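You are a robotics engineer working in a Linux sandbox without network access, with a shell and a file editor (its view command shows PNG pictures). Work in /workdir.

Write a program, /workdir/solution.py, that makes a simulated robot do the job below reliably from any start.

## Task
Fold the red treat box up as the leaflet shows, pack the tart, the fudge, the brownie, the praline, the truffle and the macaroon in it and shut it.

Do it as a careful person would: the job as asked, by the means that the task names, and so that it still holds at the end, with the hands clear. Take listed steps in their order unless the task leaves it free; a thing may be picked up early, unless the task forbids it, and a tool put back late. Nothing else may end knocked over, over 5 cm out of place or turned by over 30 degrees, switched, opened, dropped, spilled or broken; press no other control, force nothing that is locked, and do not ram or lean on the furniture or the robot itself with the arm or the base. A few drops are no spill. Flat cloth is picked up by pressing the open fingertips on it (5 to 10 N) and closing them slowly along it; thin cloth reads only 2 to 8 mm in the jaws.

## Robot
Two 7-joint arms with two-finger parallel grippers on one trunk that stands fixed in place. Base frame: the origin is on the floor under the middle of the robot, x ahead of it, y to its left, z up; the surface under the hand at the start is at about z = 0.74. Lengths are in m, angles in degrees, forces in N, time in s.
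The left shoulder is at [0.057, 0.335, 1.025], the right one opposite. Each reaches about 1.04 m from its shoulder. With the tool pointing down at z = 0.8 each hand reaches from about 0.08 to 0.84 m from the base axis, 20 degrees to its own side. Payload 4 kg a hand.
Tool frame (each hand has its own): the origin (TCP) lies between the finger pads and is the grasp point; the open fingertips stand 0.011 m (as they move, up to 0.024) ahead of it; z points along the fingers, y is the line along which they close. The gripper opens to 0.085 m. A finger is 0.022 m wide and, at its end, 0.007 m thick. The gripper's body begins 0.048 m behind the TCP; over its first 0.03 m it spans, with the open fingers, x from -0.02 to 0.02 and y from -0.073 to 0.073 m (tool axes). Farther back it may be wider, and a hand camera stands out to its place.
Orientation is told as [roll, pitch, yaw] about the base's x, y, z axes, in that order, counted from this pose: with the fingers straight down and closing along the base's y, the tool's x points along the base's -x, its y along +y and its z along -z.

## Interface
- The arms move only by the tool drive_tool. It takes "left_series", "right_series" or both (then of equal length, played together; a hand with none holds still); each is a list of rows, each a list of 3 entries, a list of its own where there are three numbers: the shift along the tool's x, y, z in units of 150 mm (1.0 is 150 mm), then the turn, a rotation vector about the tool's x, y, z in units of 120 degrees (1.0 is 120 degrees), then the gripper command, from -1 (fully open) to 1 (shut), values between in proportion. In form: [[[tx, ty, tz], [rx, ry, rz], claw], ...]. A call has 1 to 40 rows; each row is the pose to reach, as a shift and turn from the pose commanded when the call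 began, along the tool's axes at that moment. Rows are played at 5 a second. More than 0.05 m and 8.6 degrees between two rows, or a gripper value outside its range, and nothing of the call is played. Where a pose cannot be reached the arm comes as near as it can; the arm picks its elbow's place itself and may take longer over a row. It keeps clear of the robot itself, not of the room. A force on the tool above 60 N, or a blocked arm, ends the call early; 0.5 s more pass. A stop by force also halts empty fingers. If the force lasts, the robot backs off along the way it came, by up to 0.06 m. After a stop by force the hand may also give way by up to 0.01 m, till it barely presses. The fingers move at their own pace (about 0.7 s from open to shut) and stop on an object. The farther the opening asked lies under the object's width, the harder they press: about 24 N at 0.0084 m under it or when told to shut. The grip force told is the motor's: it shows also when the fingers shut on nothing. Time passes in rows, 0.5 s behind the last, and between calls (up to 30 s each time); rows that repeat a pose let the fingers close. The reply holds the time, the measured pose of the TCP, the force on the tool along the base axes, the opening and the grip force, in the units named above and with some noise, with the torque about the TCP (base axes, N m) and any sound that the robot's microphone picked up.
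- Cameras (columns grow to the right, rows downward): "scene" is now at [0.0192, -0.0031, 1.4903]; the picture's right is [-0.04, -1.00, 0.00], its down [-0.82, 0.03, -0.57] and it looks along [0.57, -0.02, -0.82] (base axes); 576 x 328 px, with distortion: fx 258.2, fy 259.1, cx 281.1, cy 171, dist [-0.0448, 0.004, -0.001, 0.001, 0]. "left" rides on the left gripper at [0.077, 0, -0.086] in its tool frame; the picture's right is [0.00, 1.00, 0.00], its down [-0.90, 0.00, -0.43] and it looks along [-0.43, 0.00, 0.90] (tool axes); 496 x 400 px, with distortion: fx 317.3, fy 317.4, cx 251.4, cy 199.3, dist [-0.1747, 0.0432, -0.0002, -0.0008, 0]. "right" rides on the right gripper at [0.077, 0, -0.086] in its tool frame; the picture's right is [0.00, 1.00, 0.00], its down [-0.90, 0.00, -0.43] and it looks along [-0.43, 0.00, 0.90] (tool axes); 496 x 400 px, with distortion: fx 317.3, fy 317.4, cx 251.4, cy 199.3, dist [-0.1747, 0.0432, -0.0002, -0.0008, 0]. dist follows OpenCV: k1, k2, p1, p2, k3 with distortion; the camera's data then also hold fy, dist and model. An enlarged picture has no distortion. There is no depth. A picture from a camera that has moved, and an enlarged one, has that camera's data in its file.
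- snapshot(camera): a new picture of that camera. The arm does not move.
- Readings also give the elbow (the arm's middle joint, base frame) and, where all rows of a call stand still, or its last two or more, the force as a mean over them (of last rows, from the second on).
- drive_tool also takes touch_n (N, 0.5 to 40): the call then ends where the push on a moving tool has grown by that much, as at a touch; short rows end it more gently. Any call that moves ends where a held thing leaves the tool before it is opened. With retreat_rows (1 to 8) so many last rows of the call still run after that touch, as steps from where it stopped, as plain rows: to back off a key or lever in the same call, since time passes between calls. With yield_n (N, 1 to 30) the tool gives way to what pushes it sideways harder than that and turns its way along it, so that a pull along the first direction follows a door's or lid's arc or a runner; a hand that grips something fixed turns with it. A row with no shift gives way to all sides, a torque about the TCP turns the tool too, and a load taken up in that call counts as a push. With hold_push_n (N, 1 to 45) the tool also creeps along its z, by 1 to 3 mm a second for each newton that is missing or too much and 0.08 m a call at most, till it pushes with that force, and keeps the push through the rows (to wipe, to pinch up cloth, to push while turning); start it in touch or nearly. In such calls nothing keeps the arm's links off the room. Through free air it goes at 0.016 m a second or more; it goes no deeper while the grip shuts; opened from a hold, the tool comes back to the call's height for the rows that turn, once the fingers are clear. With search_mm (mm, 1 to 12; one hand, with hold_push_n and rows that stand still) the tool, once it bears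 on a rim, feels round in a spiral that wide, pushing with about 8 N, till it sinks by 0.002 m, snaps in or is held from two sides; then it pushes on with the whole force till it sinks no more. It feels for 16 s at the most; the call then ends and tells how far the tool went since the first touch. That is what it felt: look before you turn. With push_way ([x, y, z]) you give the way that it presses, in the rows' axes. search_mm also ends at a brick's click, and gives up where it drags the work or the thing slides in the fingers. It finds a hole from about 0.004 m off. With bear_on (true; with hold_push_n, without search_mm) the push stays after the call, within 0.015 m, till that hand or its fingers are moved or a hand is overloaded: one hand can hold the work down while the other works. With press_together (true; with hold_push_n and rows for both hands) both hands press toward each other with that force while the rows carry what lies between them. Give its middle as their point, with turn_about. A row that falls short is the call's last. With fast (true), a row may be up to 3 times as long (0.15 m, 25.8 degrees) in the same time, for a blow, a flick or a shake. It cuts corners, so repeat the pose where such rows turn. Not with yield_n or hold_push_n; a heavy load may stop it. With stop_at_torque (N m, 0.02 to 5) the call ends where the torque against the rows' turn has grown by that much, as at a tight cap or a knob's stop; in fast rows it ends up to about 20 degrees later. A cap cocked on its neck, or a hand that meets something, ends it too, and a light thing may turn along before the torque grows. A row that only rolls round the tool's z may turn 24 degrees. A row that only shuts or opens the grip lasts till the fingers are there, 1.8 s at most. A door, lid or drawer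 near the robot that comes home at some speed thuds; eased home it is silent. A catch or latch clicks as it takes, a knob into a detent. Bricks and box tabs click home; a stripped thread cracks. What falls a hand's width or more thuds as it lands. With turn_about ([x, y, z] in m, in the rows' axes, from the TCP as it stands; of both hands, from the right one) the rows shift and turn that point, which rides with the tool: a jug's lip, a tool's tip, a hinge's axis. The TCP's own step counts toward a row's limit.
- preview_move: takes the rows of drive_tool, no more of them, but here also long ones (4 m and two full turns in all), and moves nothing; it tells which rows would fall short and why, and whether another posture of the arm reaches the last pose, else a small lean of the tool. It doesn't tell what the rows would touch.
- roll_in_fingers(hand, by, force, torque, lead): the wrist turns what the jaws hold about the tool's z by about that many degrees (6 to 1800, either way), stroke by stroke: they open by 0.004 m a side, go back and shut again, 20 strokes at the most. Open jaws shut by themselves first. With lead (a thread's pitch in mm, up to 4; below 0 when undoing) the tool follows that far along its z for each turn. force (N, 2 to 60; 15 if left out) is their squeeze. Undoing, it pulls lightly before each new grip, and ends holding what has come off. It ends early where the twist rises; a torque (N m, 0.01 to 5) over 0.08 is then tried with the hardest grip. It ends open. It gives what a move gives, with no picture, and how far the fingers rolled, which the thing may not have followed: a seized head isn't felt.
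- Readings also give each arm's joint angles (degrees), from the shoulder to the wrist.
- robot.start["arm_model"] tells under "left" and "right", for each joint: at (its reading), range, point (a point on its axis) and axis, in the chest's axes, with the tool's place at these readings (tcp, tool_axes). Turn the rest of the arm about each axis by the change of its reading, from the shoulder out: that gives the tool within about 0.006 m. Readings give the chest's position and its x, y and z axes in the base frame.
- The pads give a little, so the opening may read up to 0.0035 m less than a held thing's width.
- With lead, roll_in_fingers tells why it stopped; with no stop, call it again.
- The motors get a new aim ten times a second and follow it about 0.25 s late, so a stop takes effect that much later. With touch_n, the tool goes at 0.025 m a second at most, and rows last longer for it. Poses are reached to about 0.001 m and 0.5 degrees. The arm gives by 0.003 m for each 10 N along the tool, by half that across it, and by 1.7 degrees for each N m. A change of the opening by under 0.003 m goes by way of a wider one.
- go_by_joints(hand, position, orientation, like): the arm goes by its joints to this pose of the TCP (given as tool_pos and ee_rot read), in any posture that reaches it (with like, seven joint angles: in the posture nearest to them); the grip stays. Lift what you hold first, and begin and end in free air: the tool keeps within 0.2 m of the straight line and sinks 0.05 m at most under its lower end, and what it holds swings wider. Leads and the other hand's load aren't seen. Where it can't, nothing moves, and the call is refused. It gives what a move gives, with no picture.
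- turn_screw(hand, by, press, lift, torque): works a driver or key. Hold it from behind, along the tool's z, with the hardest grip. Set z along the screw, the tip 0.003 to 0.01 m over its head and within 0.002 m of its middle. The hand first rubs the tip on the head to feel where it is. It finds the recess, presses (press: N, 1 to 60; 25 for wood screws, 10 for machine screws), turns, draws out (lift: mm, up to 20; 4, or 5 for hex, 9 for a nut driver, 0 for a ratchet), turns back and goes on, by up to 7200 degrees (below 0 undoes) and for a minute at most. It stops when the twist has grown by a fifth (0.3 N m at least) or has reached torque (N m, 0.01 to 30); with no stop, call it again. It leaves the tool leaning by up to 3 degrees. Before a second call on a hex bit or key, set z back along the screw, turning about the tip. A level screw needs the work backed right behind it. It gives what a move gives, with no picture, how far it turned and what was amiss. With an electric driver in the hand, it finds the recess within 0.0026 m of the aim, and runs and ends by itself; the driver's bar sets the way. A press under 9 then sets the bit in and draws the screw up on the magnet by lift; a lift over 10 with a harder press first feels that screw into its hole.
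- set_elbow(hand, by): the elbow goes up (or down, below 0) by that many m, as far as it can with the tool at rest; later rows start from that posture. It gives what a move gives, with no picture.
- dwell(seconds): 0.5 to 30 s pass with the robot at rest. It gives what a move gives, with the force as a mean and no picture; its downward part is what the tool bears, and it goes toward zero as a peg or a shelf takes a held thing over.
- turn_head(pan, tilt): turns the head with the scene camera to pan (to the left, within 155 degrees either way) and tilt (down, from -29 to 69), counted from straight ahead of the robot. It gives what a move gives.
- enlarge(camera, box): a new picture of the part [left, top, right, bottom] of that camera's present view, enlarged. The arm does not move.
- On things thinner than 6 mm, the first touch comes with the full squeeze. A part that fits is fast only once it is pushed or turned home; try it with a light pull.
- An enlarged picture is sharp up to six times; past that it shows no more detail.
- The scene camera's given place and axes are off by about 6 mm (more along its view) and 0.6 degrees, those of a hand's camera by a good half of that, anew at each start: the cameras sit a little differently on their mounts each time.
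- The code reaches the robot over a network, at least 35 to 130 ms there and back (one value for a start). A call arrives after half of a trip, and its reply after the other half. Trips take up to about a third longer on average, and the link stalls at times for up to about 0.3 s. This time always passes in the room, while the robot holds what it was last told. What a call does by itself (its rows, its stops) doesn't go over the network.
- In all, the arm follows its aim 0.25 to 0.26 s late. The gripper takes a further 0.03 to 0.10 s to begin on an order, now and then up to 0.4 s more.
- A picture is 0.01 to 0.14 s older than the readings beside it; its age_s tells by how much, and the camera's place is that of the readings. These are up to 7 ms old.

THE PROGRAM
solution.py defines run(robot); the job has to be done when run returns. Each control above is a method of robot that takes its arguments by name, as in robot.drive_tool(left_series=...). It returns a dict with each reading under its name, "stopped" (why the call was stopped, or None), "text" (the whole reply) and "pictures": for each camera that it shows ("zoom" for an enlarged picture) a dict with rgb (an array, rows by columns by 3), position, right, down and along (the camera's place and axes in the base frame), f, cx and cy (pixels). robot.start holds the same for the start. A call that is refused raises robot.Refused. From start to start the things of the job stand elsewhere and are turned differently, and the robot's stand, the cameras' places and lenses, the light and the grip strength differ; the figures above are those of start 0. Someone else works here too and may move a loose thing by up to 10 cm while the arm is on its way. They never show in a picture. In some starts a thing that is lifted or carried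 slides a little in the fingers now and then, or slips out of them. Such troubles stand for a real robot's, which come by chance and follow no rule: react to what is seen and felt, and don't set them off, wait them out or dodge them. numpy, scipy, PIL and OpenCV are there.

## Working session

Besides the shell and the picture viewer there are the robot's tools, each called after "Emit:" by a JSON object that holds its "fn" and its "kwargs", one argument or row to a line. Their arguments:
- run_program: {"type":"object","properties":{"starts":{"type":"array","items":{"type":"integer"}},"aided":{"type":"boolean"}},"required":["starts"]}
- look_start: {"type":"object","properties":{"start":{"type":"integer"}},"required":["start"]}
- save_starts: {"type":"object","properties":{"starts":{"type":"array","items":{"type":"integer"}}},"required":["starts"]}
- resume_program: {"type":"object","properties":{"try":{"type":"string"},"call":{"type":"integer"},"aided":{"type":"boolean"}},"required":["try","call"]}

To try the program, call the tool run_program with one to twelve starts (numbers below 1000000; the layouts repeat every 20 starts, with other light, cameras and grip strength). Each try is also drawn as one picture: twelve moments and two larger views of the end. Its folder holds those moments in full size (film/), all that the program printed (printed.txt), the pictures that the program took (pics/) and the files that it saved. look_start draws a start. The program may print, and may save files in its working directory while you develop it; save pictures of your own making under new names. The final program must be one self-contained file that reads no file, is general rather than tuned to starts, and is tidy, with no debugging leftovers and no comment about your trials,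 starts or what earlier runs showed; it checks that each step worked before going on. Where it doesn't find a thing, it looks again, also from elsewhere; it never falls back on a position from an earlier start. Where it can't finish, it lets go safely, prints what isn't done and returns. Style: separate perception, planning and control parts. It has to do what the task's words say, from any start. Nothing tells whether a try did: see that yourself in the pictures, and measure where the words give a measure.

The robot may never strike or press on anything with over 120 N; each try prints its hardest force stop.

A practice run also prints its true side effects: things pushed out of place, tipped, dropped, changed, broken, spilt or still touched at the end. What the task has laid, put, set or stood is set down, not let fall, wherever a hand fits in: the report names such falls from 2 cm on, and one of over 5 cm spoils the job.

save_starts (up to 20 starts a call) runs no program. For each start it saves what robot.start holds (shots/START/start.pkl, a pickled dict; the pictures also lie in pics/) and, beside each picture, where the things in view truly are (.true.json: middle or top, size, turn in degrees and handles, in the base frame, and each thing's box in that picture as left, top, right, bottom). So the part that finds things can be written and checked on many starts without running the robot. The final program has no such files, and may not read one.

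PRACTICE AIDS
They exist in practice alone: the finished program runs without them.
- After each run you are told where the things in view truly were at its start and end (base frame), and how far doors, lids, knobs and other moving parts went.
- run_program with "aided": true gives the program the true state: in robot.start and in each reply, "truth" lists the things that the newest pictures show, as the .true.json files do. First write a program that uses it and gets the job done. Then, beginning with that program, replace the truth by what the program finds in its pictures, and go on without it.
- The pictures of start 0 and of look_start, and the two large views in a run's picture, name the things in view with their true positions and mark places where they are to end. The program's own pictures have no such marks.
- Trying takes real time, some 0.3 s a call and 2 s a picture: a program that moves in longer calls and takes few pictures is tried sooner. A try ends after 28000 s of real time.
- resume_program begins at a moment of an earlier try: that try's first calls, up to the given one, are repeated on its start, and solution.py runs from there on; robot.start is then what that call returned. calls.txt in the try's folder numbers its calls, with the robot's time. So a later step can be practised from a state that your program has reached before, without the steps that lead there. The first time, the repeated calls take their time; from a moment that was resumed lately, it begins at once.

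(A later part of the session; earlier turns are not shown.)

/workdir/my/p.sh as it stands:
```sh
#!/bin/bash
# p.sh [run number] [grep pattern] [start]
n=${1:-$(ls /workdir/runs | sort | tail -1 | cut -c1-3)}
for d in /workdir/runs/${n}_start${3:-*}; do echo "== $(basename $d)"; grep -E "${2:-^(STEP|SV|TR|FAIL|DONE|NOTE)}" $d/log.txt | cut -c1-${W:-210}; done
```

View /workdir/my/m1.png

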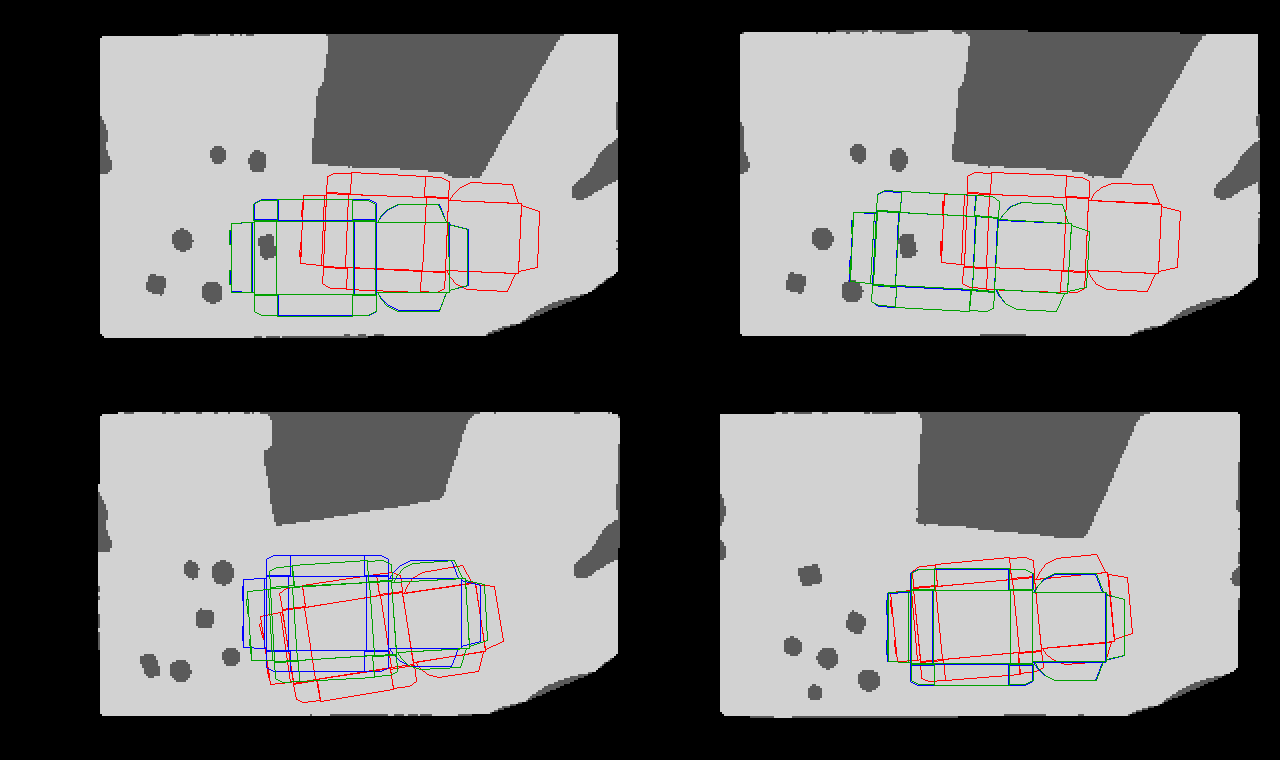

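```bash
cd /workdir; W=170 my/p.sh 050 '^(STEP|FAIL|DONE)' 15; cat my/t14.py; cat my/t15.py; for r in 050 055 059 061; do python3 my/t15.py $r; done
```

```text
== 050_start15
STEP find_blank #0 t0 at 500,-150,740 0.0 J 1,32,-38,72,19,82,143 -26,30,-62,85,27,81,144
STEP slide_blank #14 t26 at 467,-317,740 -2.5 J 46,58,-15,42,13,81,-56 -20,41,4,107,-4,32,26
STEP fold_sides #55 t79 at 381,-270,740 -0.1 J 35,33,-27,100,26,39,-76 -52,24,-9,112,-13,46,53
STEP fold_ears #99 t147 at 383,-271,740 0.7 J 25,58,-37,93,20,16,-59 -1,34,-6,100,4,47,-5
STEP fold_front #140 t208 at 382,-271,740 0.7 J 48,42,-31,90,25,42,-88 -42,43,-32,126,4,22,13
STEP fold_wings #171 t262 at 381,-203,740 0.6 J 84,41,11,105,56,39,-122 -66,20,-28,126,15,38,28
STEP raise_back #244 t375 at 379,-202,740 0.4 J 59,63,-14,67,28,21,-87 -33,28,8,110,-6,43,-46
STEP pack #275 t430 at 379,-201,740 0.5 J 37,45,-29,84,18,43,-68 -51,51,7,82,-24,79,-22
STEP shut_lid #355 t568 at 379,-202,740 0.5 J 51,51,-18,57,15,74,-68 -51,51,7,82,-24,79,-22
STEP END #374 t604 at 380,-201,740 0.4 J -31,8,-43,102,6,72,-13 -37,10,-1,98,-0,72,37
DONE t604 at 380,-201,740 0.4
import sys; sys.argv=['x']; __name__='x'
exec(open('my/tp.py').read()); exec(open('src/d_planning.py').read())
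import json; np.set_printoptions(suppress=True,linewidth=200)
for s in range(20):
    st=pickle.load(open(f'shots/{s}/start.pkl','rb'))
    T=T_of(json.load(open(f'shots/{s}/pics/000_scene.true.json'))['things']); b=T['box']
    sv=View('scene',st['pictures']['scene'],[],np.zeros(6))
    box=Box(Frame([*b['centre'][:2],.74],b['yaw']%360-180)); tb=Table(sv,box)
    w=choose_work_place(tb,box.frame) or box.frame
    f=Frame(w.origin+slide_forward(tb,w),w.yaw)
    spot=f.point([0,-.2,0]); tilt=lean_in_reach('left',f,[0,-.2,0],(-10,22),others=Flap("near wing", -0.24).creasing(f, 145))
    p=f.pose([0,-.2,0],lean=tilt)
    edge=next(x for x in np.arange(.1,.6,.005) if tb.support(np.array([[x,-.2,0]]))[0]>0)
    tr=sorted((np.round(f.local(T[n]['centre'])[:2]*1000).astype(int).tolist() for n in TREATS if n in T),key=lambda q:q[1])[:3]
    print(s,'edge %.2f'%edge,'work',np.round(w.origin[:2],3),w.yaw,'->',np.round(f.origin[:2],3),'d %.2f'%norm((spot-SHOULDER['left'])[:2]),'lean',tilt,'span %.3f'%norm(p.wrist-SHOULDER['left']),tr)
import sys,glob,pickle,json,re,numpy as np
run=sys.argv[1]
def T_of(t): return {x['name'].replace('red treat box ','').replace('red treat ',''):x for x in t}
for d in sorted(glob.glob(f'runs/{run}_start*')):
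    s=int(d.split('start')[1]); T0=T_of(json.load(open(f'shots/{s%20}/pics/000_scene.true.json'))['things'])
    L=open(d+'/log.txt').read()
    m=re.search(r'STEP slide_blank.* at (-?\d+),(-?\d+),\d+ (\S+)',L)
    out=[]
    if m:
        e=np.array([int(m[1]),int(m[2])])-np.array(T0['box']['centre'][:2])*1000
        if np.abs(e).max()>6: out.append(f'box@start {e.round()}')
    last=None
    for l in L.split('\n'):
        b=re.search(r' box\((-?\d+),(-?\d+),(-?\d+)\)',l)
        if b and 'drag' not in l and not l.startswith(('  press','  swing','  find_blank','  look_over')) and max(abs(int(b[1])),abs(int(b[2])))>9 and last!=l.split()[0]: out.append(l.split()[0]+l.split()[1]+b[0]); last=l.split()[0]
    seen={}
    for f in sorted(glob.glob(d+'/sv*.pkl')+glob.glob(d+'/tr*.pkl'),key=lambda f:int(f[-6:-4])):
        T=pickle.load(open(f,'rb'))['truth']
        for n in ('tart','fudge','brownie','praline','truffle','macaroon'):
            if n in T:
                c=np.array(T[n]['centre']); p=seen.get(n,np.array(T0[n]['centre']) if n in T0 else c)
                if np.linalg.norm(c-p)>.006 and 'box' in T and np.abs(c-T['box']['centre'])[:2].max()>.1: out.append(f'{n}@{f[-8:-4]} {((c-p)*1000).round()}')
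                seen[n]=c
    print(s,out)
1 ['slide_tray#145 box(-0,106,-0)']
10 ['slide_tray#137 box(-1,62,0)']
11 []
14 ['slide_tray#125 box(-1,48,0)']
15 ['touch#14 box(-8,-13,-1)', 'slide_tray#168 box(-2,71,-1)']
16 ['slide_tray#152 box(25,76,0)']
18 ['slide_tray#135 box(1,103,0)', 'shut_lid#318 box(4,11,0)', 'let_go#321 box(4,11,0)', 'shut_lid#322 box(4,11,0)']
3 ['slide_tray#153 box(4,116,1)', 'macaroon@sv49 [-70.   7.   0.]', 'macaroon@tr50 [-22.   3.   0.]']
4 ['slide_tray#139 box(-1,120,1)']
5 ['slide_tray#135 box(-1,120,1)']
6 ['slide_tray#137 box(-0,65,-0)']
8 ['slide_tray#146 box(-6,100,0)', 'withdraw#367 box(-2,19,0)', 'look_from#371 box(-2,23,0)', 'withdraw#385 box(-4,22,0)']
20 ['slide_tray#147 box(-0,97,0)']
22 ['slide_tray#152 box(-3,28,-0)']
27 ['withdraw#20 box(0,-10,-1)', 'look_from#24 box(0,-10,-1)', 'truffle@tr52 [ -6. -38.   3.]']
28 ['slide_tray#134 box(-5,91,-1)']
29 ['slide_tray#137 box(-3,39,-0)']
31 ['slide_tray#137 box(-1,93,0)']
32 ['slide_tray#148 box(0,110,-0)']
33 ['slide_tray#129 box(-1,38,-0)']
34 ['slide_tray#138 box(-2,48,0)', 'fudge@sv37 [ 55. -31.   0.]']
37 ['slide_tray#130 box(-2,80,0)', 'truffle@tr47 [ 138. -386.    3.]']
38 ['touch#14 box(-11,-7,-1)', 'slide_tray#131 box(-2,109,-0)']
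39 ['touch#14 box(10,4,0)', 'slide_tray#138 box(-2,45,-0)', 'macaroon@sv49 [37. 45.  0.]']
40 ['slide_tray#143 box(0,95,-0)']
41 ['touch#14 box(13,2,-0)', 'slide_tray#147 box(-1,110,-0)']
42 ['slide_tray#134 box(-1,57,0)']
43 ['touch#14 box(2,10,0)', 'slide_tray#143 box(-1,91,-1)']
44 ['slide_tray#133 box(1,113,-0)', 'tart@sv01 [ 16. 153.  -3.]', 'fudge@sv01 [-16. 302.  -3.]', 'brownie@sv01 [ 70. 159.  -3.]', 'praline@sv01 [ 96. 207.  -3.]', 'truffle@sv01 [-51. 462.  -6.]', 'macaroon@sv01 [179. 150.  -3.]', 'tart@sv02 [ 16. 153.  -3.]', 'fudge@sv02 [-16. 302.  -3.]', 'brownie@sv02 [ 70. 159.  -3.]', 'praline@sv02 [ 96. 207.  -3.]', 'truffle@sv02 [-51. 462.  -6.]', 'macaroon@sv02 [179. 150.  -3.]', 'tart@sv03 [ 16. 153.  -3.]', 'fudge@sv03 [-16. 302.  -3.]', 'brownie@sv03 [ 70. 159.  -3.]', 'praline@sv03 [ 96. 207.  -3.]', 'truffle@sv03 [-51. 462.  -6.]', 'macaroon@sv03 [179. 150.  -3.]', 'tart@sv04 [ 16. 153.  -3.]', 'fudge@sv04 [-16. 302.  -3.]', 'brownie@sv04 [ 70. 159.  -3.]', 'praline@sv04 [ 96. 207.  -3.]', 'truffle@sv04 [-51. 462.  -6.]', 'macaroon@sv04 [179. 150.  -3.]', 'tart@sv05 [ 16. 153.  -3.]', 'fudge@sv05 [-16. 302.  -3.]', 'brownie@sv05 [ 70. 159.  -3.]', 'praline@sv05 [ 96. 207.  -3.]', 'truffle@sv05 [-51. 462.  -6.]', 'macaroon@sv05 [179. 150.  -3.]', 'tart@sv06 [ 16. 153.  -3.]', 'fudge@sv06 [-16. 302.  -3.]', 'brownie@sv06 [ 70. 159.  -3.]', 'praline@sv06 [ 96. 207.  -3.]', 'truffle@sv06 [-51. 462.  -6.]', 'macaroon@sv06 [179. 150.  -3.]', 'tart@sv07 [ 16. 153.  -3.]', 'fudge@sv07 [-16. 302.  -3.]', 'brownie@sv07 [ 70. 159.  -3.]', 'praline@sv07 [ 96. 207.  -3.]', 'truffle@sv07 [-51. 462.  -6.]', 'macaroon@sv07 [179. 150.  -3.]', 'tart@sv08 [ 16. 153.  -3.]', 'fudge@sv08 [-16. 302.  -3.]', 'brownie@sv08 [ 70. 159.  -3.]', 'praline@sv08 [ 96. 207.  -3.]',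 'truffle@sv08 [-51. 462.  -6.]', 'macaroon@sv08 [179. 150.  -3.]', 'tart@sv09 [ 16. 153.  -3.]', 'fudge@sv09 [-16. 302.  -3.]', 'brownie@sv09 [ 70. 159.  -3.]', 'praline@sv09 [ 96. 207.  -3.]', 'truffle@sv09 [-51. 462.  -6.]', 'macaroon@sv09 [179. 150.  -3.]', 'tart@sv10 [ 16. 153.  -3.]', 'fudge@sv10 [-16. 302.  -3.]', 'brownie@sv10 [ 70. 159.  -3.]', 'praline@sv10 [ 96. 207.  -3.]', 'truffle@sv10 [-51. 462.  -6.]', 'tart@sv11 [ 16. 153.  -3.]', 'fudge@sv11 [-16. 302.  -3.]', 'brownie@sv11 [ 70. 159.  -3.]', 'praline@sv11 [ 96. 207.  -3.]', 'truffle@sv11 [-51. 462.  -6.]', 'macaroon@sv11 [179. 150.  -3.]', 'tart@sv12 [ 16. 153.  -3.]', 'fudge@sv12 [-16. 302.  -3.]', 'brownie@sv12 [ 70. 159.  -3.]', 'praline@sv12 [ 96. 207.  -3.]', 'truffle@sv12 [-51. 462.  -6.]', 'macaroon@sv12 [179. 150.  -3.]', 'tart@sv13 [ 16. 153.  -3.]', 'fudge@sv13 [-16. 302.  -3.]', 'brownie@sv13 [ 70. 159.  -3.]', 'praline@sv13 [ 96. 207.  -3.]', 'truffle@sv13 [-51. 462.  -6.]', 'macaroon@sv13 [179. 150.  -3.]', 'tart@sv14 [ 16. 153.  -3.]', 'fudge@sv14 [-16. 302.  -3.]', 'brownie@sv14 [ 70. 159.  -3.]', 'praline@sv14 [ 96. 207.  -3.]', 'truffle@sv14 [-51. 462.  -6.]', 'macaroon@sv14 [179. 150.  -3.]', 'tart@sv15 [ 16. 153.  -3.]', 'fudge@sv15 [-16. 302.  -3.]', 'brownie@sv15 [ 70. 159.  -3.]', 'praline@sv15 [ 96. 207.  -3.]', 'truffle@sv15 [-51. 462.  -6.]', 'macaroon@sv15 [179. 150.  -3.]', 'tart@sv16 [ 16. 153.  -3.]', 'fudge@sv16 [-16. 302.  -3.]', 'brownie@sv16 [ 70. 159.  -3.]', 'praline@sv16 [ 96. 207.  -3.]', 'truffle@sv16 [-51. 462.  -6.]', 'macaroon@sv16 [179. 150.  -3.]', 'tart@sv17 [ 16. 153.  -3.]', 'fudge@sv17 [-16. 302.  -3.]', 'brownie@sv17 [ 70. 159.  -3.]', 'praline@sv17 [ 96. 207.  -3.]', 'truffle@sv17 [-51. 462.  -6.]', 'macaroon@sv17 [179. 150.  -3.]', 'tart@sv18 [ 16. 153.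  -3.]', 'fudge@sv18 [-16. 302.  -3.]', 'brownie@sv18 [ 70. 159.  -3.]', 'praline@sv18 [ 96. 207.  -3.]', 'truffle@sv18 [-51. 462.  -6.]', 'macaroon@sv18 [179. 150.  -3.]', 'tart@sv19 [ 16. 153.  -3.]', 'fudge@sv19 [-16. 302.  -3.]', 'brownie@sv19 [ 70. 159.  -3.]', 'praline@sv19 [ 96. 207.  -3.]', 'truffle@sv19 [-51. 462.  -6.]', 'macaroon@sv19 [179. 150.  -3.]', 'tart@sv20 [ 16. 153.  -3.]', 'fudge@sv20 [-16. 302.  -3.]', 'brownie@sv20 [ 70. 159.  -3.]', 'praline@sv20 [ 96. 207.  -3.]', 'truffle@sv20 [-51. 462.  -6.]', 'macaroon@sv20 [179. 150.  -3.]', 'tart@sv21 [ 16. 153.  -3.]', 'fudge@sv21 [-16. 302.  -3.]', 'brownie@sv21 [ 70. 159.  -3.]', 'praline@sv21 [ 96. 207.  -3.]', 'truffle@sv21 [-51. 462.  -6.]', 'macaroon@sv21 [179. 150.  -3.]', 'tart@sv22 [ 16. 153.  -3.]', 'fudge@sv22 [-16. 302.  -3.]', 'brownie@sv22 [ 70. 159.  -3.]', 'praline@sv22 [ 96. 207.  -3.]', 'truffle@sv22 [-51. 462.  -6.]', 'macaroon@sv22 [179. 150.  -3.]', 'tart@sv23 [ 16. 153.  -3.]', 'fudge@sv23 [-16. 302.  -3.]', 'brownie@sv23 [ 70. 159.  -3.]', 'praline@sv23 [ 96. 207.  -3.]', 'truffle@sv23 [-51. 462.  -6.]', 'macaroon@sv23 [179. 150.  -3.]', 'tart@sv24 [ 16. 153.  -3.]', 'fudge@sv24 [-16. 302.  -3.]', 'brownie@sv24 [ 70. 159.  -3.]', 'praline@sv24 [ 96. 207.  -3.]', 'truffle@sv24 [-51. 462.  -6.]', 'macaroon@sv24 [179. 150.  -3.]', 'tart@sv25 [ 16. 153.  -3.]', 'fudge@sv25 [-16. 302.  -3.]', 'brownie@sv25 [ 70. 159.  -3.]', 'praline@sv25 [ 96. 207.  -3.]', 'truffle@sv25 [-51. 462.  -6.]', 'macaroon@sv25 [179. 150.  -3.]', 'tart@sv26 [ 16. 153.  -3.]', 'fudge@sv26 [-16. 302.  -3.]', 'brownie@sv26 [ 70. 159.  -3.]', 'praline@sv26 [ 96. 207.  -3.]', 'truffle@sv26 [-51. 462.  -6.]', 'macaroon@sv26 [179. 150.  -3.]', 'tart@sv27 [ 16. 153.  -3.]', 'fudge@sv27 [-16. 302.  -3.]', 'brownie@sv27 [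 70. 159.  -3.]', 'praline@sv27 [ 96. 207.  -3.]', 'truffle@sv27 [-51. 462.  -6.]', 'macaroon@sv27 [179. 150.  -3.]', 'tart@tr28 [ 16. 153.  -3.]', 'fudge@tr28 [-16. 302.  -3.]', 'brownie@tr28 [ 70. 159.  -3.]', 'praline@tr28 [ 96. 207.  -3.]', 'truffle@tr28 [-51. 462.  -6.]', 'macaroon@tr28 [179. 150.  -3.]', 'tart@tr30 [ 16. 153.  -3.]', 'fudge@tr30 [-16. 302.  -3.]', 'brownie@tr30 [ 70. 159.  -3.]', 'praline@tr30 [ 96. 207.  -3.]', 'truffle@tr30 [-51. 462.  -6.]', 'macaroon@tr30 [179. 150.  -3.]', 'fudge@tr32 [-17. 299.  -3.]', 'brownie@tr32 [ 69. 156.  -3.]', 'praline@tr32 [ 95. 205.  -3.]', 'truffle@tr32 [-52. 459.  -6.]', 'macaroon@tr32 [178. 147.  -3.]', 'fudge@tr35 [ -3. -18.   0.]', 'truffle@tr51 [-17. -27.   3.]']
45 ['slide_tray#137 box(-1,122,-0)', 'tart@sv01 [-95. 179.  -3.]', 'fudge@sv01 [200. 196.  -3.]', 'brownie@sv01 [-33. 146.  -3.]', 'praline@sv01 [-69. 254.  -3.]', 'truffle@sv01 [-172.  302.   -4.]', 'macaroon@sv01 [ 76. 345.  -3.]', 'tart@sv02 [-95. 179.  -3.]', 'fudge@sv02 [200. 196.  -3.]', 'brownie@sv02 [-33. 146.  -3.]', 'praline@sv02 [-69. 254.  -3.]', 'truffle@sv02 [-172.  302.   -4.]', 'macaroon@sv02 [ 76. 345.  -3.]', 'tart@sv03 [-95. 179.  -3.]', 'fudge@sv03 [200. 196.  -3.]', 'brownie@sv03 [-33. 146.  -3.]', 'praline@sv03 [-69. 254.  -3.]', 'truffle@sv03 [-172.  302.   -4.]', 'macaroon@sv03 [ 76. 345.  -3.]', 'tart@sv04 [-95. 179.  -3.]', 'fudge@sv04 [200. 196.  -3.]', 'brownie@sv04 [-33. 146.  -3.]', 'praline@sv04 [-69. 254.  -3.]', 'truffle@sv04 [-172.  302.   -4.]', 'macaroon@sv04 [ 76. 345.  -3.]', 'tart@sv05 [-95. 179.  -3.]', 'fudge@sv05 [200. 196.  -3.]', 'brownie@sv05 [-33. 146.  -3.]', 'praline@sv05 [-69. 254.  -3.]', 'truffle@sv05 [-172.  302.   -4.]', 'macaroon@sv05 [ 76. 345.  -3.]', 'tart@sv06 [-95. 179.  -3.]', 'fudge@sv06 [200.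 196.  -3.]', 'brownie@sv06 [-33. 146.  -3.]', 'praline@sv06 [-69. 254.  -3.]', 'truffle@sv06 [-172.  302.   -4.]', 'macaroon@sv06 [ 76. 345.  -3.]', 'tart@sv07 [-95. 179.  -3.]', 'fudge@sv07 [200. 196.  -3.]', 'brownie@sv07 [-33. 146.  -3.]', 'praline@sv07 [-69. 254.  -3.]', 'truffle@sv07 [-172.  302.   -4.]', 'macaroon@sv07 [ 76. 345.  -3.]', 'tart@sv08 [-95. 179.  -3.]', 'fudge@sv08 [200. 196.  -3.]', 'brownie@sv08 [-33. 146.  -3.]', 'praline@sv08 [-69. 254.  -3.]', 'truffle@sv08 [-172.  302.   -4.]', 'macaroon@sv08 [ 76. 345.  -3.]', 'tart@sv09 [-95. 179.  -3.]', 'fudge@sv09 [200. 196.  -3.]', 'brownie@sv09 [-33. 146.  -3.]', 'praline@sv09 [-69. 254.  -3.]', 'truffle@sv09 [-172.  302.   -4.]', 'macaroon@sv09 [ 76. 345.  -3.]', 'tart@sv10 [-95. 179.  -3.]', 'fudge@sv10 [200. 196.  -3.]', 'brownie@sv10 [-33. 146.  -3.]', 'praline@sv10 [-69. 254.  -3.]', 'truffle@sv10 [-172.  302.   -4.]', 'macaroon@sv10 [ 76. 345.  -3.]', 'tart@sv11 [-95. 179.  -3.]', 'fudge@sv11 [200. 196.  -3.]', 'brownie@sv11 [-33. 146.  -3.]', 'praline@sv11 [-69. 254.  -3.]', 'truffle@sv11 [-172.  302.   -4.]', 'macaroon@sv11 [ 76. 345.  -3.]', 'tart@sv12 [-95. 179.  -3.]', 'fudge@sv12 [200. 196.  -3.]', 'brownie@sv12 [-33. 146.  -3.]', 'praline@sv12 [-69. 254.  -3.]', 'truffle@sv12 [-172.  302.   -4.]', 'macaroon@sv12 [ 76. 345.  -3.]', 'tart@sv13 [-95. 179.  -3.]', 'fudge@sv13 [200. 196.  -3.]', 'brownie@sv13 [-33. 146.  -3.]', 'praline@sv13 [-69. 254.  -3.]', 'truffle@sv13 [-172.  302.   -4.]', 'macaroon@sv13 [ 76. 345.  -3.]', 'tart@sv14 [-95. 179.  -3.]', 'fudge@sv14 [200. 196.  -3.]', 'brownie@sv14 [-33. 146.  -3.]', 'praline@sv14 [-69. 254.  -3.]', 'truffle@sv14 [-172.  302.   -4.]', 'macaroon@sv14 [ 76. 345.  -3.]', 'tart@sv15 [-95. 179.  -3.]', 'fudge@sv15 [200. 196.  -3.]', 'brownie@sv15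 [-33. 146.  -3.]', 'praline@sv15 [-69. 254.  -3.]', 'truffle@sv15 [-172.  302.   -4.]', 'macaroon@sv15 [ 76. 345.  -3.]', 'tart@sv16 [-95. 179.  -3.]', 'fudge@sv16 [200. 196.  -3.]', 'brownie@sv16 [-33. 146.  -3.]', 'praline@sv16 [-69. 254.  -3.]', 'truffle@sv16 [-172.  302.   -4.]', 'macaroon@sv16 [ 76. 345.  -3.]', 'tart@sv17 [-95. 179.  -3.]', 'fudge@sv17 [200. 196.  -3.]', 'brownie@sv17 [-33. 146.  -3.]', 'praline@sv17 [-69. 254.  -3.]', 'truffle@sv17 [-172.  302.   -4.]', 'macaroon@sv17 [ 76. 345.  -3.]', 'tart@sv18 [-95. 179.  -3.]', 'fudge@sv18 [200. 196.  -3.]', 'brownie@sv18 [-33. 146.  -3.]', 'praline@sv18 [-69. 254.  -3.]', 'truffle@sv18 [-172.  302.   -4.]', 'macaroon@sv18 [ 76. 345.  -3.]', 'tart@sv19 [-95. 179.  -3.]', 'fudge@sv19 [200. 196.  -3.]', 'brownie@sv19 [-33. 146.  -3.]', 'praline@sv19 [-69. 254.  -3.]', 'truffle@sv19 [-172.  302.   -4.]', 'macaroon@sv19 [ 76. 345.  -3.]', 'tart@sv20 [-95. 179.  -3.]', 'fudge@sv20 [200. 196.  -3.]', 'brownie@sv20 [-33. 146.  -3.]', 'praline@sv20 [-69. 254.  -3.]', 'truffle@sv20 [-172.  302.   -4.]', 'macaroon@sv20 [ 76. 345.  -3.]', 'tart@sv21 [-95. 179.  -3.]', 'fudge@sv21 [200. 196.  -3.]', 'brownie@sv21 [-33. 146.  -3.]', 'praline@sv21 [-69. 254.  -3.]', 'truffle@sv21 [-172.  302.   -4.]', 'macaroon@sv21 [ 76. 345.  -3.]', 'tart@sv22 [-95. 179.  -3.]', 'fudge@sv22 [200. 196.  -3.]', 'brownie@sv22 [-33. 146.  -3.]', 'praline@sv22 [-69. 254.  -3.]', 'truffle@sv22 [-172.  302.   -4.]', 'macaroon@sv22 [ 76. 345.  -3.]', 'tart@sv23 [-95. 179.  -3.]', 'fudge@sv23 [200. 196.  -3.]', 'brownie@sv23 [-33. 146.  -3.]', 'praline@sv23 [-69. 254.  -3.]', 'truffle@sv23 [-172.  302.   -4.]', 'macaroon@sv23 [ 76. 345.  -3.]', 'tart@sv24 [-95. 179.  -3.]', 'fudge@sv24 [200. 196.  -3.]', 'brownie@sv24 [-33. 146.  -3.]', 'praline@sv24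 [-69. 254.  -3.]', 'truffle@sv24 [-172.  302.   -4.]', 'macaroon@sv24 [ 76. 345.  -3.]', 'tart@sv25 [-95. 179.  -3.]', 'fudge@sv25 [200. 196.  -3.]', 'brownie@sv25 [-33. 146.  -3.]', 'praline@sv25 [-69. 254.  -3.]', 'truffle@sv25 [-172.  302.   -4.]', 'macaroon@sv25 [ 76. 345.  -3.]', 'tart@sv26 [-96. 179.  -3.]', 'fudge@sv26 [199. 196.  -3.]', 'brownie@sv26 [-34. 146.  -3.]', 'praline@sv26 [-70. 253.  -3.]', 'truffle@sv26 [-174.  302.   -4.]', 'macaroon@sv26 [ 75. 345.  -3.]', 'fudge@sv35 [-11. -74.   0.]', 'truffle@tr52 [59.  2.  1.]']
46 ['slide_tray#148 box(0,50,0)']
47 []
48 ['touch#14 box(10,1,-0)', 'slide_tray#132 box(-5,100,-0)']
49 ['slide_tray#142 box(0,50,0)', 'macaroon@sv51 [-55.  53.   0.]']
50 ['slide_tray#132 box(-2,49,-0)']
51 ['slide_tray#122 box(-1,100,-0)']
35 ['fudge@sv01 [-26. 110.   0.]']
36 ['slide_tray#158 box(19,63,-0)']
44 ['slide_tray#137 box(-0,113,0)', 'fudge@sv35 [69. 32.  0.]']
45 ['slide_tray#133 box(-1,119,-1)', 'truffle@sv47 [-32.  73.   0.]']
52 ['slide_tray#146 box(-0,109,0)']
53 ['slide_tray#129 box(-2,41,-0)']
54 ['slide_tray#131 box(1,51,0)', 'withdraw#330 box(-1,19,1)', 'travel#336 box(-1,19,1)', 'withdraw#342 box(-1,19,1)', 'travel#346 box(-1,19,1)', 'withdraw#352 box(-1,19,1)', 'truffle@sv47 [ 53. -10.   0.]']
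55 ['fudge@sv01 [-40. 172.   0.]']
56 ['slide_tray#167 box(29,69,0)']
57 ['slide_tray#136 box(-1,85,0)']
58 ['slide_tray#134 box(0,99,-1)']
59 ['slide_tray#179 box(-2,35,-0)']
```

```bash
cd /workdir; W=200 my/p.sh 061 . 54 | sed -n '/STEP raise_back/,/STEP pack/p;/STEP shut_lid/,$p' | grep -v "^  press\|ease" | sed -E 's/ (fbe|ffe|nbe|nfe|fw|iw|wt|fs|ns)=[0-9\/]+\??//g'
```

```text
STEP raise_back #193 t305 at 440,-135,740 3.5 J 55,60,-4,70,-5,19,-56 -35,33,-14,102,10,46,-71
  let_go #197 t312 L(2,-201,87)F(0,-0,-1) R(2,-382,88)F(-0,0,0) | fwg=90 flap=82 nwg=91 box(-2,0,1)
  hold #198 t314 L(1,21,87)F(0,1,-1) R(2,-382,88)F(0,0,0) | flap=82 box(-2,0,1)
SV24 #200 moved(-0,-1,0.1) err(-2,1,0.5) fwg=90? flap=84/82 nwg=91? ag 0.90/387 pics 2 cpu 0.6
  hold #201 t316 L(-2,20,9)F(0,-0,-0) R(2,-381,88)F(-0,0,1) | flap=82 box(-2,1,0)
SV25 #202 moved(0,0,-0.0) err(-2,1,0.5) fwg=90? flap=84/82 nwg=91? ag 0.91/290 pics 1 cpu 0.4
  bear #206 t322 L(-2,21,3)F(-2,3,26) R(2,-381,88)F(-1,0,1) | flap=82 box(-1,1,0)
  lift_by_flap #207 t326 L(-2,21,3)F(-2,2,26) R(-1,-338,24)F(0,0,0)w39.8g0 | flap=82 box(-1,1,0)
  lift_by_flap #208 t327 L(-2,21,3)F(-2,2,25) R(-1,-337,24)F(-1,3,-1)w3.0g21 | flap=81 box(-1,1,0)
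  lift_by_flap #209 t330 L(-2,20,3)F(-1,-0,26) R(-0,-201,221)F(0,2,-5)w3.0g20 | flap=68 box(-1,0,-1)
  lift_by_flap #210 t334 L(-2,20,3)F(-1,1,25) R(-1,-202,221)F(1,1,-2)w3.0g20 | flap=69 box(-1,0,-1)
  lift_by_flap #211 t335 L(-2,19,3)F(-1,0,25) R(2,-295,143)F(-3,3,-2)w3.4g20 | flap=74 box(-2,-1,0)
  lift_by_flap #212 t338 L(-2,19,3)F(-0,1,25) R(-1,-281,183)F(-0,-0,0)w39.9g0 | flap=74 box(-2,-1,0)
  lift_by_flap #213 t341 L(-2,19,3)F(-1,1,24) R(-1,-387,115)F(1,-1,-0) | flap=74 box(-2,-1,0)
SV26 #215 moved(1,-1,0.3) err(-3,1,0.2) bw=13? fwg=90? flap=76 lid=8? nwg=91? ag 0.85/331 pics 2 cpu 1.3
  get_behind_lid #216 t344 L(-3,21,3)F(-0,0,24) R(-1,-391,121)F(1,0,-0) | flap=74 box(-3,1,0)
  raise_back #217 t346 L(-3,21,3)F(0,1,24) R(1,-322,40)F(-0,0,0) | flap=74 box(-3,1,0)
  push_back_wall #218 t350 L(-2,22,3)F(0,2,25) R(-2,-104,37)F(-1,-3,-1) | bw=86 box(-1,4,0)
  settle #219 t351 L(-2,22,3)F(-1,2,25) R(0,-105,39)F(-1,-3,-1) | bw=86 box(-1,4,0)
  settle #220 t352 L(-2,22,3)F(-1,2,24) R(1,-103,38)F(-1,-3,1) | bw=88 box(-1,4,0)
  raise_back #221 t358 L(-2,22,3)F(-1,2,25) R(1,-103,38)F(-1,-3,2) | bw=88 box(-1,4,0)
  raise_back #222 t361 L(-2,22,3)F(-0,2,25) R(1,-388,60)F(0,1,0) | box(-1,4,0)
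SV27 #224 moved(1,3,0.1) err(-2,1,0.1) bw=38? fwg=89? flap=74? lid=33? nwg=91? ag 0.94/305 pics 2 cpu 1.6
  let_go #227 t367 L(-1,20,89)F(0,1,-0) R(-0,-391,60)F(0,-1,-0) | box(-2,1,0)
STEP pack #227 t367 at 442,-135,740 3.9 J 39,41,-8,88,-8,41,-43 -53,55,-19,78,-11,74,-43
STEP shut_lid #321 t532 at 442,-135,740 4.0 J 53,46,6,63,-4,70,-48 -53,55,-19,78,-11,74,-43
SV64 #322 moved(0,0,-0.0) err(-2,1,0.0) bw=37? fwg=89? flap=73? lid=34/30 nwg=91? ag 0.92/331 pics 1 cpu 1.2
  travel #323 t536 L(-2,124,75)F(-0,0,1) R(-1,-391,60)F(1,-1,-1) | lid=30 box(-2,1,0)
  bring_lid_in #324 t536 L(2,106,40)F(0,-1,-1) R(-1,-391,60)F(0,1,0) | box(-2,1,0)
  get_behind_lid #325 t538 L(2,106,40)F(0,1,0) R(-1,-391,61)F(-0,-1,0) | box(-2,1,0)
  push_back_wall #326 t542 L(2,107,40)F(-0,2,-2) R(2,-103,38)F(1,-2,-0) | bw=90 box(-2,2,0)
  settle #327 t543 L(2,106,40)F(0,3,-1) R(-0,-105,37)F(1,-2,1) | bw=89 box(-3,1,0)
  swing_lid_over #328 t545 L(2,108,39)F(-1,4,-0) R(0,-97,83)F(0,-6,-0) | bw=90 box(-3,-3,0)
  swing_lid_over #329 t546 L(4,115,40)F(0,3,-0) R(2,-91,77)F(0,-3,-0) | bw=90 box(-1,5,0) stopped in row 4 (right hand): the force on the tool changed by 
FAIL try Failure("the lid's wings catch on the sides") swing_lid_over:1841 <- bring_lid_in:1852 <- shut_lid:1862 J 10,43,-25,113,-36,14,4 -30,39,-26,113,-27,41,-56
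  withdraw #330 t548 L(3,134,91)F(-0,0,0) R(2,-91,77)F(0,-1,1) | bw=74 lid=39 box(-1,19,1)
  withdraw #331 t549 L(3,134,91)F(1,0,-0) R(2,-91,77)F(0,0,-1) | bw=74 lid=39 box(-1,19,1)
  withdraw #332 t552 L(-14,425,272)F(1,-0,-0) R(2,-91,77)F(-0,-1,-0) | bw=73 fwg=90 flap=75 lid=40 nwg=91 box(-1,19,1)
  withdraw #333 t553 L(-14,424,272)F(0,-1,0) R(1,-116,108)F(-1,-1,0) | bw=55 fwg=90 flap=75 lid=37 nwg=91 box(-1,19,1)
  withdraw #334 t554 L(-14,424,272)F(-0,-0,-0) R(0,-116,108)F(-0,-0,-0) | bw=55 fwg=90 flap=75 lid=37 nwg=91 box(-1,19,1)
  withdraw #335 t558 L(-14,425,272)F(-0,-0,0) R(-112,-410,273)F(0,-1,0) | fwg=90 flap=75 lid=32 nwg=91 box(-1,19,1)
  travel #336 t560 L(81,162,279)F(0,-0,-1)w85.3g0 R(-112,-410,273)F(0,0,0) | fwg=90 flap=75 box(-1,19,1)
  withdraw #342 t562 L(80,162,322)F(-1,0,0)w85.3g0 R(-112,-410,273)F(0,-0,-0) | flap=75 lid=32 nwg=91 box(-1,19,1)
  withdraw #343 t565 L(-13,429,266)F(0,0,1) R(-112,-410,273)F(-0,0,0) | fwg=90 flap=75 lid=32 nwg=91 box(-1,19,1)
  withdraw #344 t566 L(-13,428,267)F(-0,1,0) R(-111,-408,311)F(0,-0,1) | fwg=90 flap=75 lid=32 nwg=91 box(-1,19,1)
  withdraw #345 t567 L(-13,429,267)F(0,1,1) R(-113,-407,268)F(-0,0,0) | fwg=90 flap=75 lid=32 nwg=91 box(-1,19,1)
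  travel #346 t569 L(79,222,278)F(1,0,0)w84.8g0 R(-113,-408,268)F(0,-0,0) | flap=75 lid=32 nwg=91 box(-1,19,1)
  withdraw #352 t571 L(80,220,318)F(-0,0,-1)w84.8g0 R(-113,-407,268)F(1,0,-0) | flap=75 lid=32 nwg=91 box(-1,19,1)
  withdraw #353 t574 L(-12,425,271)F(0,-0,1) R(-113,-408,268)F(0,-0,-0) | fwg=90 flap=75 lid=32 nwg=91 box(-1,19,1)
  withdraw #354 t575 L(-12,425,271)F(-0,-0,1) R(-112,-407,308)F(-0,0,-0) | fwg=90 flap=75 lid=32 nwg=91 box(-1,19,1)
  withdraw #355 t576 L(-12,425,271)F(0,0,0) R(-113,-406,270)F(0,-0,-0) | fwg=90 flap=75 lid=32 nwg=91 box(-1,19,1)
FAIL end Failure("the lid's wings catch on the sides") swing_lid_over:1841 <- bring_lid_in:1852 <- shut_lid:1862 <- attempt:1336 <- attempt:1340 J 12,6,6,102,-0,72,-7 -51,10,-17,98,3,72,33
```

```bash
cd /workdir; ls runs/061_start54/sv6*; cat my/t12.py; for d in runs/0{52,53,54,55,56,57,58,59,61}_start*; do sed -n '/STEP shut_lid/,$p' $d/log.txt 2>/dev/null | grep -q "push_back_wall" && echo $d $(sed -n '/STEP shut_lid/,$p' $d/log.txt | grep -m1 "^SV" | grep -o "bw=[0-9]*\|lid=[0-9/]*") && sed -n '/STEP shut_lid/,$p' $d/log.txt | grep -m2 "swing_lid_over" | sed -E 's/ (fbe|ffe|nbe|nfe|fw|iw|wt|fs|ns)=[0-9\/]+\??//g' | cut -c17-130; done
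```

```text
runs/061_start54/sv64.pkl
runs/061_start54/sv65.pkl
runs/061_start54/sv66.pkl
__name__='x'
exec(open('my/tp.py').read())
def loadsv(f):
    d=pickle.load(open(f,'rb')); views=[View(*v) for v in d['views']]
    mk=lambda b: b and Box(Frame(*b[:2]),b[2])
    return d,views,mk(d['box']),mk(d['new'])
if len(sys.argv)>2 and sys.argv[0].endswith('t12.py'):
    ims=[]
    for k in sys.argv[2:]:
        d,views,box,new=loadsv(f'runs/{sys.argv[1]}/sv{int(k):02d}.pkl')
        ims+=[draw(v,new or box) for v in views]
    montage(ims,2)
runs/053_start8 bw=21 lid=21
runs/054_start4 bw=30 lid=1
runs/061_start54 bw=37 lid=34/30
 #328 t545 L(2,108,39)F(-1,4,-0) R(0,-97,83)F(0,-6,-0) | bw=90 box(-3,-3,0)
 #329 t546 L(4,115,40)F(0,3,-0) R(2,-91,77)F(0,-3,-0) | bw=90 box(-1,5,0) stopped in row 4 (right hand): the force
```

```bash
cd /workdir; for r in 055 059 061; do for d in runs/${r}_start*; do echo -n "${d#runs/} "; sed -n '/STEP shut_lid/,$p' $d/log.txt | grep -m1 "^SV" | grep -o "bw=[0-9]*\| lid=[-0-9/]*" | tr '\n' ' '; echo -n "; "; done; echo; done; for d in 053_start8 054_start4 054_start8; do echo == $d; grep -v "^  press\|withdraw" runs/$d/log.txt | sed -n '/push_back_wall/,$p' | tail -n 16 | sed -E 's/ (fbe|ffe|nbe|nfe|fw|iw|wt|fs|ns)=[0-9\/]+\??//g' | cut -c1-140; done; python3 my/t12.py 061_start54 65
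```

```text
055_start20 bw=34  lid=1 ; 055_start22 bw=36  lid=-0 ; 055_start27 ; 055_start28 bw=35  lid=4 ; 055_start29 bw=37  lid=5 ; 055_start31 bw=36  lid=-0 ; 055_start32 bw=35  lid=1 ; 055_start33 bw=36  lid=3 ; 055_start34 bw=36  lid=0 ; 055_start37 ; 055_start38 bw=35  lid=0 ; 055_start39 bw=35  lid=1 ; 
059_start40 bw=36  lid=-1 ; 059_start41 bw=35  lid=0 ; 059_start42 bw=35  lid=1 ; 059_start43 bw=34  lid=1 ; 059_start44 bw=36  lid=0 ; 059_start45 bw=35  lid=2 ; 059_start46 bw=35  lid=1 ; 059_start47 bw=35  lid=1 ; 059_start48 bw=34  lid=2 ; 059_start49 bw=36  lid=0 ; 059_start50 bw=34  lid=1 ; 059_start51 bw=34  lid=-0 ; 
061_start35 ; 061_start36 bw=35  lid=1 ; 061_start44 bw=36  lid=0 ; 061_start45 bw=34  lid=0 ; 061_start52 bw=36  lid=3 ; 061_start53 bw=34  lid=1 ; 061_start54 bw=37  lid=34/30 ; 061_start55 ; 061_start56 bw=35  lid=1 ; 061_start57 bw=36  lid=7 ; 061_start58 bw=35  lid=1 ; 061_start59 bw=35  lid=1 ; 
== 053_start8
  swing_lid_in #380 t575 L(1,106,40)F(-0,3,0) R(-1,-52,79)F(-0,-3,3) | bw=90 flap=76 lid=65 box(-2,2,0)
  swing_lid_in #381 t577 L(-2,85,67)F(-0,1,-1) R(-1,-52,81)F(-1,-2,6) | bw=90 flap=98 lid=61 box(-2,2,0)
  swing_lid_in #382 t578 L(-2,85,67)F(0,2,-1) R(1,-49,74)F(-1,-4,11) | bw=90 flap=118 lid=73 box(-2,3,0)
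  swing_lid_in #383 t580 L(0,161,80)F(-0,0,0) R(1,-48,70)F(-0,-3,4) | bw=90 flap=96 lid=79 box(-2,3,0)
  swing_lid_in #384 t581 L(1,161,80)F(-1,1,-1) R(0,-47,64)F(1,-2,4) | bw=90 flap=91 lid=89 box(-2,3,0)
  shut_lid #385 t583 L(1,161,80)F(-0,1,1) R(0,-46,62)F(-1,-3,12) | bw=90 flap=89 lid=92 box(-2,3,0)
  shut_lid #386 t592 L(1,161,80)F(1,0,-0) R(1,-46,62)F(1,-2,11) | bw=90 flap=89 lid=92 box(-2,4,0)
  let_go #388 t594 L(1,161,80)F(-0,-0,-1) R(3,-45,90)F(1,-0,-0) | bw=88 flap=88 lid=91 box(-2,4,0)
  shut_lid #389 t598 L(-105,366,269)F(0,-1,1) R(-172,-472,271)F(0,1,-0) | flap=88 lid=91 nwg=91 box(-2,4,0)
  shut_lid #390 t601 L(-105,366,269)F(-0,0,-1) R(-172,-472,271)F(-0,1,-0) | flap=88 lid=91 nwg=91 box(-2,4,0)
SV2 #391 moved(-0,3,-0.0) err(-2,2,0.4) bw=89? fwg=91? flap=90 lid=90 nwg=90 ag 0.93/169 pics 1 cpu 0.4
NOTE red beyond 0.0
STEP linger #392 t601 at 517,-72,740 1.6 J -46,16,-67,101,15,73,-24 -62,12,-31,97,7,73,29
  linger #393 t612 L(-104,363,269)F(-0,-0,1) R(-172,-474,271)F(1,-0,1) | flap=88 nwg=91 box(-2,2,0)
STEP END #393 t612 at 517,-72,740 1.6 J -46,16,-67,101,15,73,-24 -62,12,-31,97,7,73,29
DONE t612 at 517,-72,740 1.6
== 054_start4
  swing_lid_in #343 t552 L(-1,106,41)F(-1,1,0) R(0,-53,79)F(0,-1,1) | bw=89 flap=84 lid=67 box(0,2,1)
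  swing_lid_in #344 t554 L(1,86,66)F(0,1,-1) R(0,-54,80)F(-1,-2,3) | bw=88 flap=100 lid=66 box(0,2,1)
  swing_lid_in #345 t556 L(0,86,66)F(1,3,-3) R(1,-49,74)F(-1,-4,10) | bw=90 flap=116 lid=74 box(0,2,1)
  swing_lid_in #346 t557 L(-2,159,81)F(-0,1,-1) R(0,-47,69)F(1,-1,4) | bw=90 flap=96 lid=80 box(0,2,1)
  swing_lid_in #347 t558 L(-1,159,80)F(1,0,-1) R(-1,-45,64)F(0,-1,4) | bw=90 flap=91 lid=89 box(0,3,1)
  shut_lid #348 t561 L(-1,159,80)F(-0,-1,-1) R(-1,-45,62)F(-2,-2,10) | bw=90 flap=89 lid=92 box(0,3,1)
  shut_lid #349 t569 L(-1,159,80)F(-1,0,0) R(-1,-45,62)F(-2,-3,9) | bw=90 flap=89 lid=92 box(0,3,1)
  let_go #351 t572 L(-1,159,80)F(-0,0,-1) R(1,-46,89)F(1,-0,-0) | bw=90 flap=88 lid=92 box(0,3,1)
  shut_lid #352 t576 L(-144,345,270)F(-0,-0,-0) R(-158,-494,270)F(1,-0,0) | flap=88 lid=92 nwg=90 box(0,3,1)
  shut_lid #353 t579 L(-144,345,270)F(-0,-0,1) R(-159,-494,270)F(-0,-1,0) | flap=88 lid=92 nwg=90 box(0,3,1)
SV4 #354 moved(1,2,0.5) err(-1,1,0.3) bw=90? fwg=90? flap=90 lid=89/92 nwg=90 ag 0.93/173 pics 1 cpu 0.7
NOTE red beyond 0.0
STEP linger #355 t579 at 537,-60,740 -1.3 J -51,21,-77,100,21,76,-30 -59,12,-28,96,6,73,30
  linger #356 t591 L(-142,344,270)F(-0,0,-1) R(-163,-495,270)F(-1,-0,1) | flap=88 lid=92 nwg=90 box(-1,1,0)
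STEP END #356 t591 at 537,-60,740 -1.3 J -51,21,-77,100,21,76,-30 -59,12,-28,96,6,73,30
DONE t591 at 537,-60,740 -1.3
== 054_start8grep: runs/054_start8/log.txt: No such file or directory
```

View /workdir/my/m1.png

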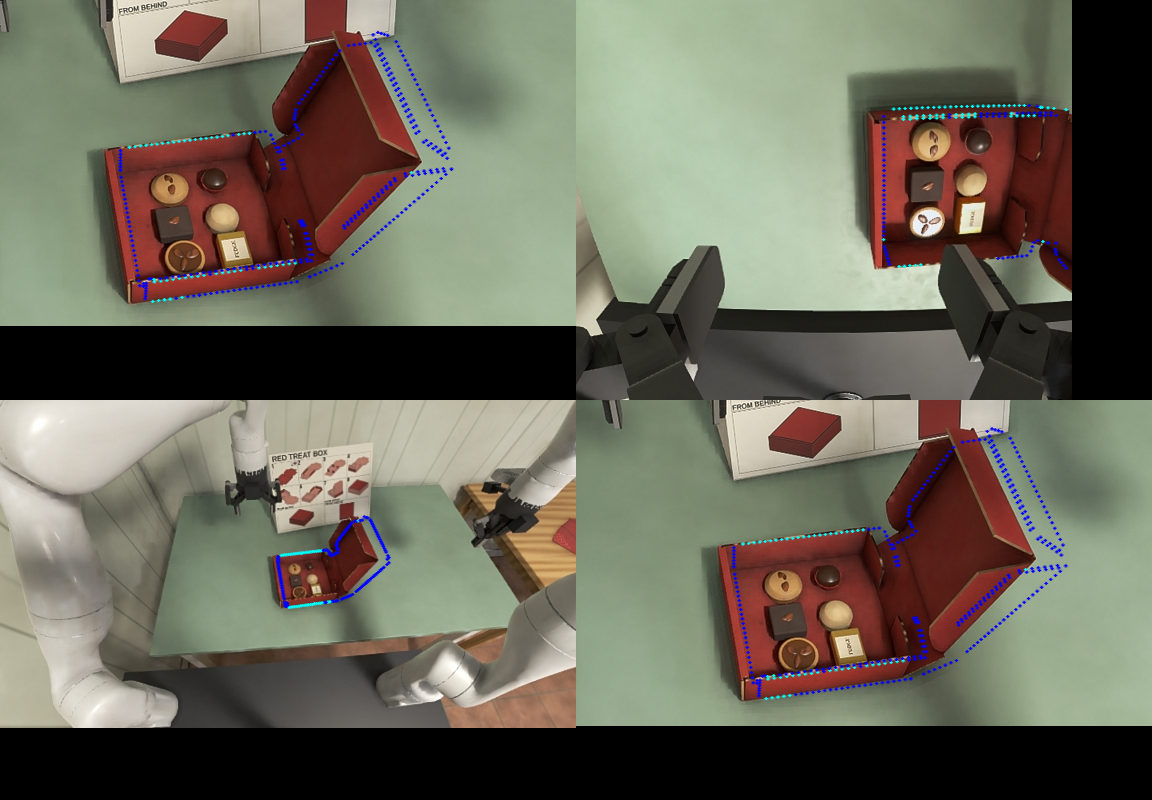

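```bash
cd /workdir; W=300 my/p.sh 061 . 55 | sed -n '/STEP fold_wings/,$p' | grep -v "^  press\|withdraw" | sed -E 's/ (fbe|ffe|nbe|nfe|fw|iw|wt|fs|ns)=[0-9\/]+\??//g' | head -34 | cut -c1-230
```

```text
STEP fold_wings #156 t254 at 421,-91,740 -2.8 J 43,29,-6,98,4,39,-48 -59,18,-45,133,22,36,-6
  hold #157 t257 L(-1,-201,90)F(-1,-0,-0) R(-98,-341,100)F(0,1,0) | box(-1,2,-0)
SV16 #159 moved(0,1,-0.2) err(-2,1,0.0) ag 0.91/328 pics 2 cpu 0.4
  hold #160 t259 L(1,-199,6)F(-0,0,1) R(-97,-342,100)F(0,-0,0) | box(-2,1,0)
SV17 #161 moved(0,-0,0.0) err(-2,1,-0.0) ag 0.92/244 pics 1 cpu 0.3
  bear #166 t266 L(-0,-198,4)F(7,-2,28) R(-98,-341,100)F(-0,0,0) | box(-2,1,-0)
  pry #167 t269 L(-0,-198,4)F(7,-1,30) R(-152,-240,8)F(-0,0,-0) | box(-2,1,-0)
  touch #168 t271 L(-0,-198,4)F(7,-2,30) R(-152,-239,2)F(0,1,0) | box(-2,1,-0) stopped in row 1 (right hand): the force on the tool changed by as much as was asked; the commanded pose now lies on the row's line, as far along as th
  pry #169 t272 L(-0,-198,4)F(7,-3,30) R(-146,-239,2)F(-14,4,8) | box(-2,1,-0)
  pry #170 t275 L(0,-199,4)F(7,-3,29) R(-133,-240,33)F(-10,2,2) | nwg=42 box(-3,1,1)
  pry #171 t276 L(-0,-199,4)F(6,-2,28) R(-147,-239,27)F(-0,1,-0) | nwg=17 box(-3,1,1)
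SV18 #173 moved(-2,-0,0.2) err(-1,1,0.8) nwg=18 ag 0.86/230 pics 2 cpu 0.6
  crease #174 t278 L(1,-198,4)F(6,-2,30) R(-147,-248,27)F(0,0,-0) | nwg=17 box(-1,1,1)
FAIL try Failure('the right hand did not get where it was sent') crease:1426 <- fold_up:1447 <- fold_wings:1600 J 39,62,-21,70,-11,33,-35 -4,32,-36,145,63,35,-92
  travel #184 t301 L(79,161,279)F(1,-0,1)w85.2g0 R(-38,-462,269)F(1,0,0) | box(-2,2,-0)
SV19 #187 moved(-2,1,0.1) err(-0,1,-0.3) fwg=0? flap=-1 nwg=17? ag 0.86/433 pics 2 cpu 2.1
  hold #188 t306 L(0,-200,91)F(0,1,-0) R(-37,-463,269)F(0,0,0) | nwg=17 box(-0,1,-0)
SV20 #190 moved(1,0,-0.1) err(-1,1,-0.2) fwg=-1/1 nwg=17 ag 0.91/321 pics 2 cpu 0.6
  hold #191 t308 L(1,-199,7)F(0,1,1) R(-36,-463,269)F(-1,0,1) | nwg=17 box(-1,1,-0)
SV21 #192 moved(0,-0,0.1) err(-1,1,-0.3) flap=-1 nwg=16 ag 0.93/232 pics 1 cpu 0.4
  crease #193 t315 L(-1,-200,7)F(0,-1,0) R(-69,-289,18)F(0,-0,0) | nwg=17 box(-0,1,1)
  settle #194 t316 L(-1,-200,7)F(1,-0,0) R(-69,-290,17)F(-0,-0,0) | nwg=17 box(-0,1,1)
  crease #195 t322 L(-1,-200,7)F(-0,-1,-0) R(-69,-290,17)F(0,0,0) | nwg=17 box(-0,1,1)
  crease #196 t324 L(-1,-200,7)F(-1,-0,0) R(-136,-290,90)F(0,1,-1) | nwg=17 box(-0,1,1)
SV22 #198 moved(1,-0,0.8) err(-1,2,-0.1) fwg=1 flap=-2/0 nwg=18 ag 0.90/259 pics 2 cpu 1.1
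  crease #199 t329 L(-5,-199,7)F(1,0,1) R(-69,-290,16)F(0,0,-0) | nwg=17 box(-0,1,1)
  settle #200 t330 L(-5,-199,7)F(0,-0,0) R(-68,-290,16)F(1,-0,-1) | nwg=17 box(-0,1,1)
  crease #201 t336 L(-5,-199,7)F(-0,-0,-0) R(-68,-290,16)F(1,0,-0) | nwg=17 box(-0,1,1)
  crease #202 t337 L(-4,-199,7)F(0,-0,-1) R(-136,-291,90)F(-0,1,-0) | nwg=17 box(-0,1,1)
SV23 #204 moved(1,0,0.7) err(-1,1,0.2) fwg=1 flap=-2/0 nwg=18 ag 0.91/259 pics 2 cpu 1.0
  crease #205 t342 L(-8,-199,7)F(1,0,1) R(-68,-289,14)F(-0,-0,0) | nwg=17 box(1,1,1)
  settle #206 t343 L(-8,-199,7)F(-1,1,0) R(-67,-290,15)F(0,1,-0) | nwg=17 box(1,1,1)
  crease #207 t349 L(-8,-199,7)F(1,-0,0) R(-67,-290,15)F(1,-1,0) | nwg=17 box(1,1,1)
  crease #208 t351 L(-8,-199,7)F(-1,0,0) R(-137,-290,90)F(0,0,0) | nwg=17 box(1,1,1)
```

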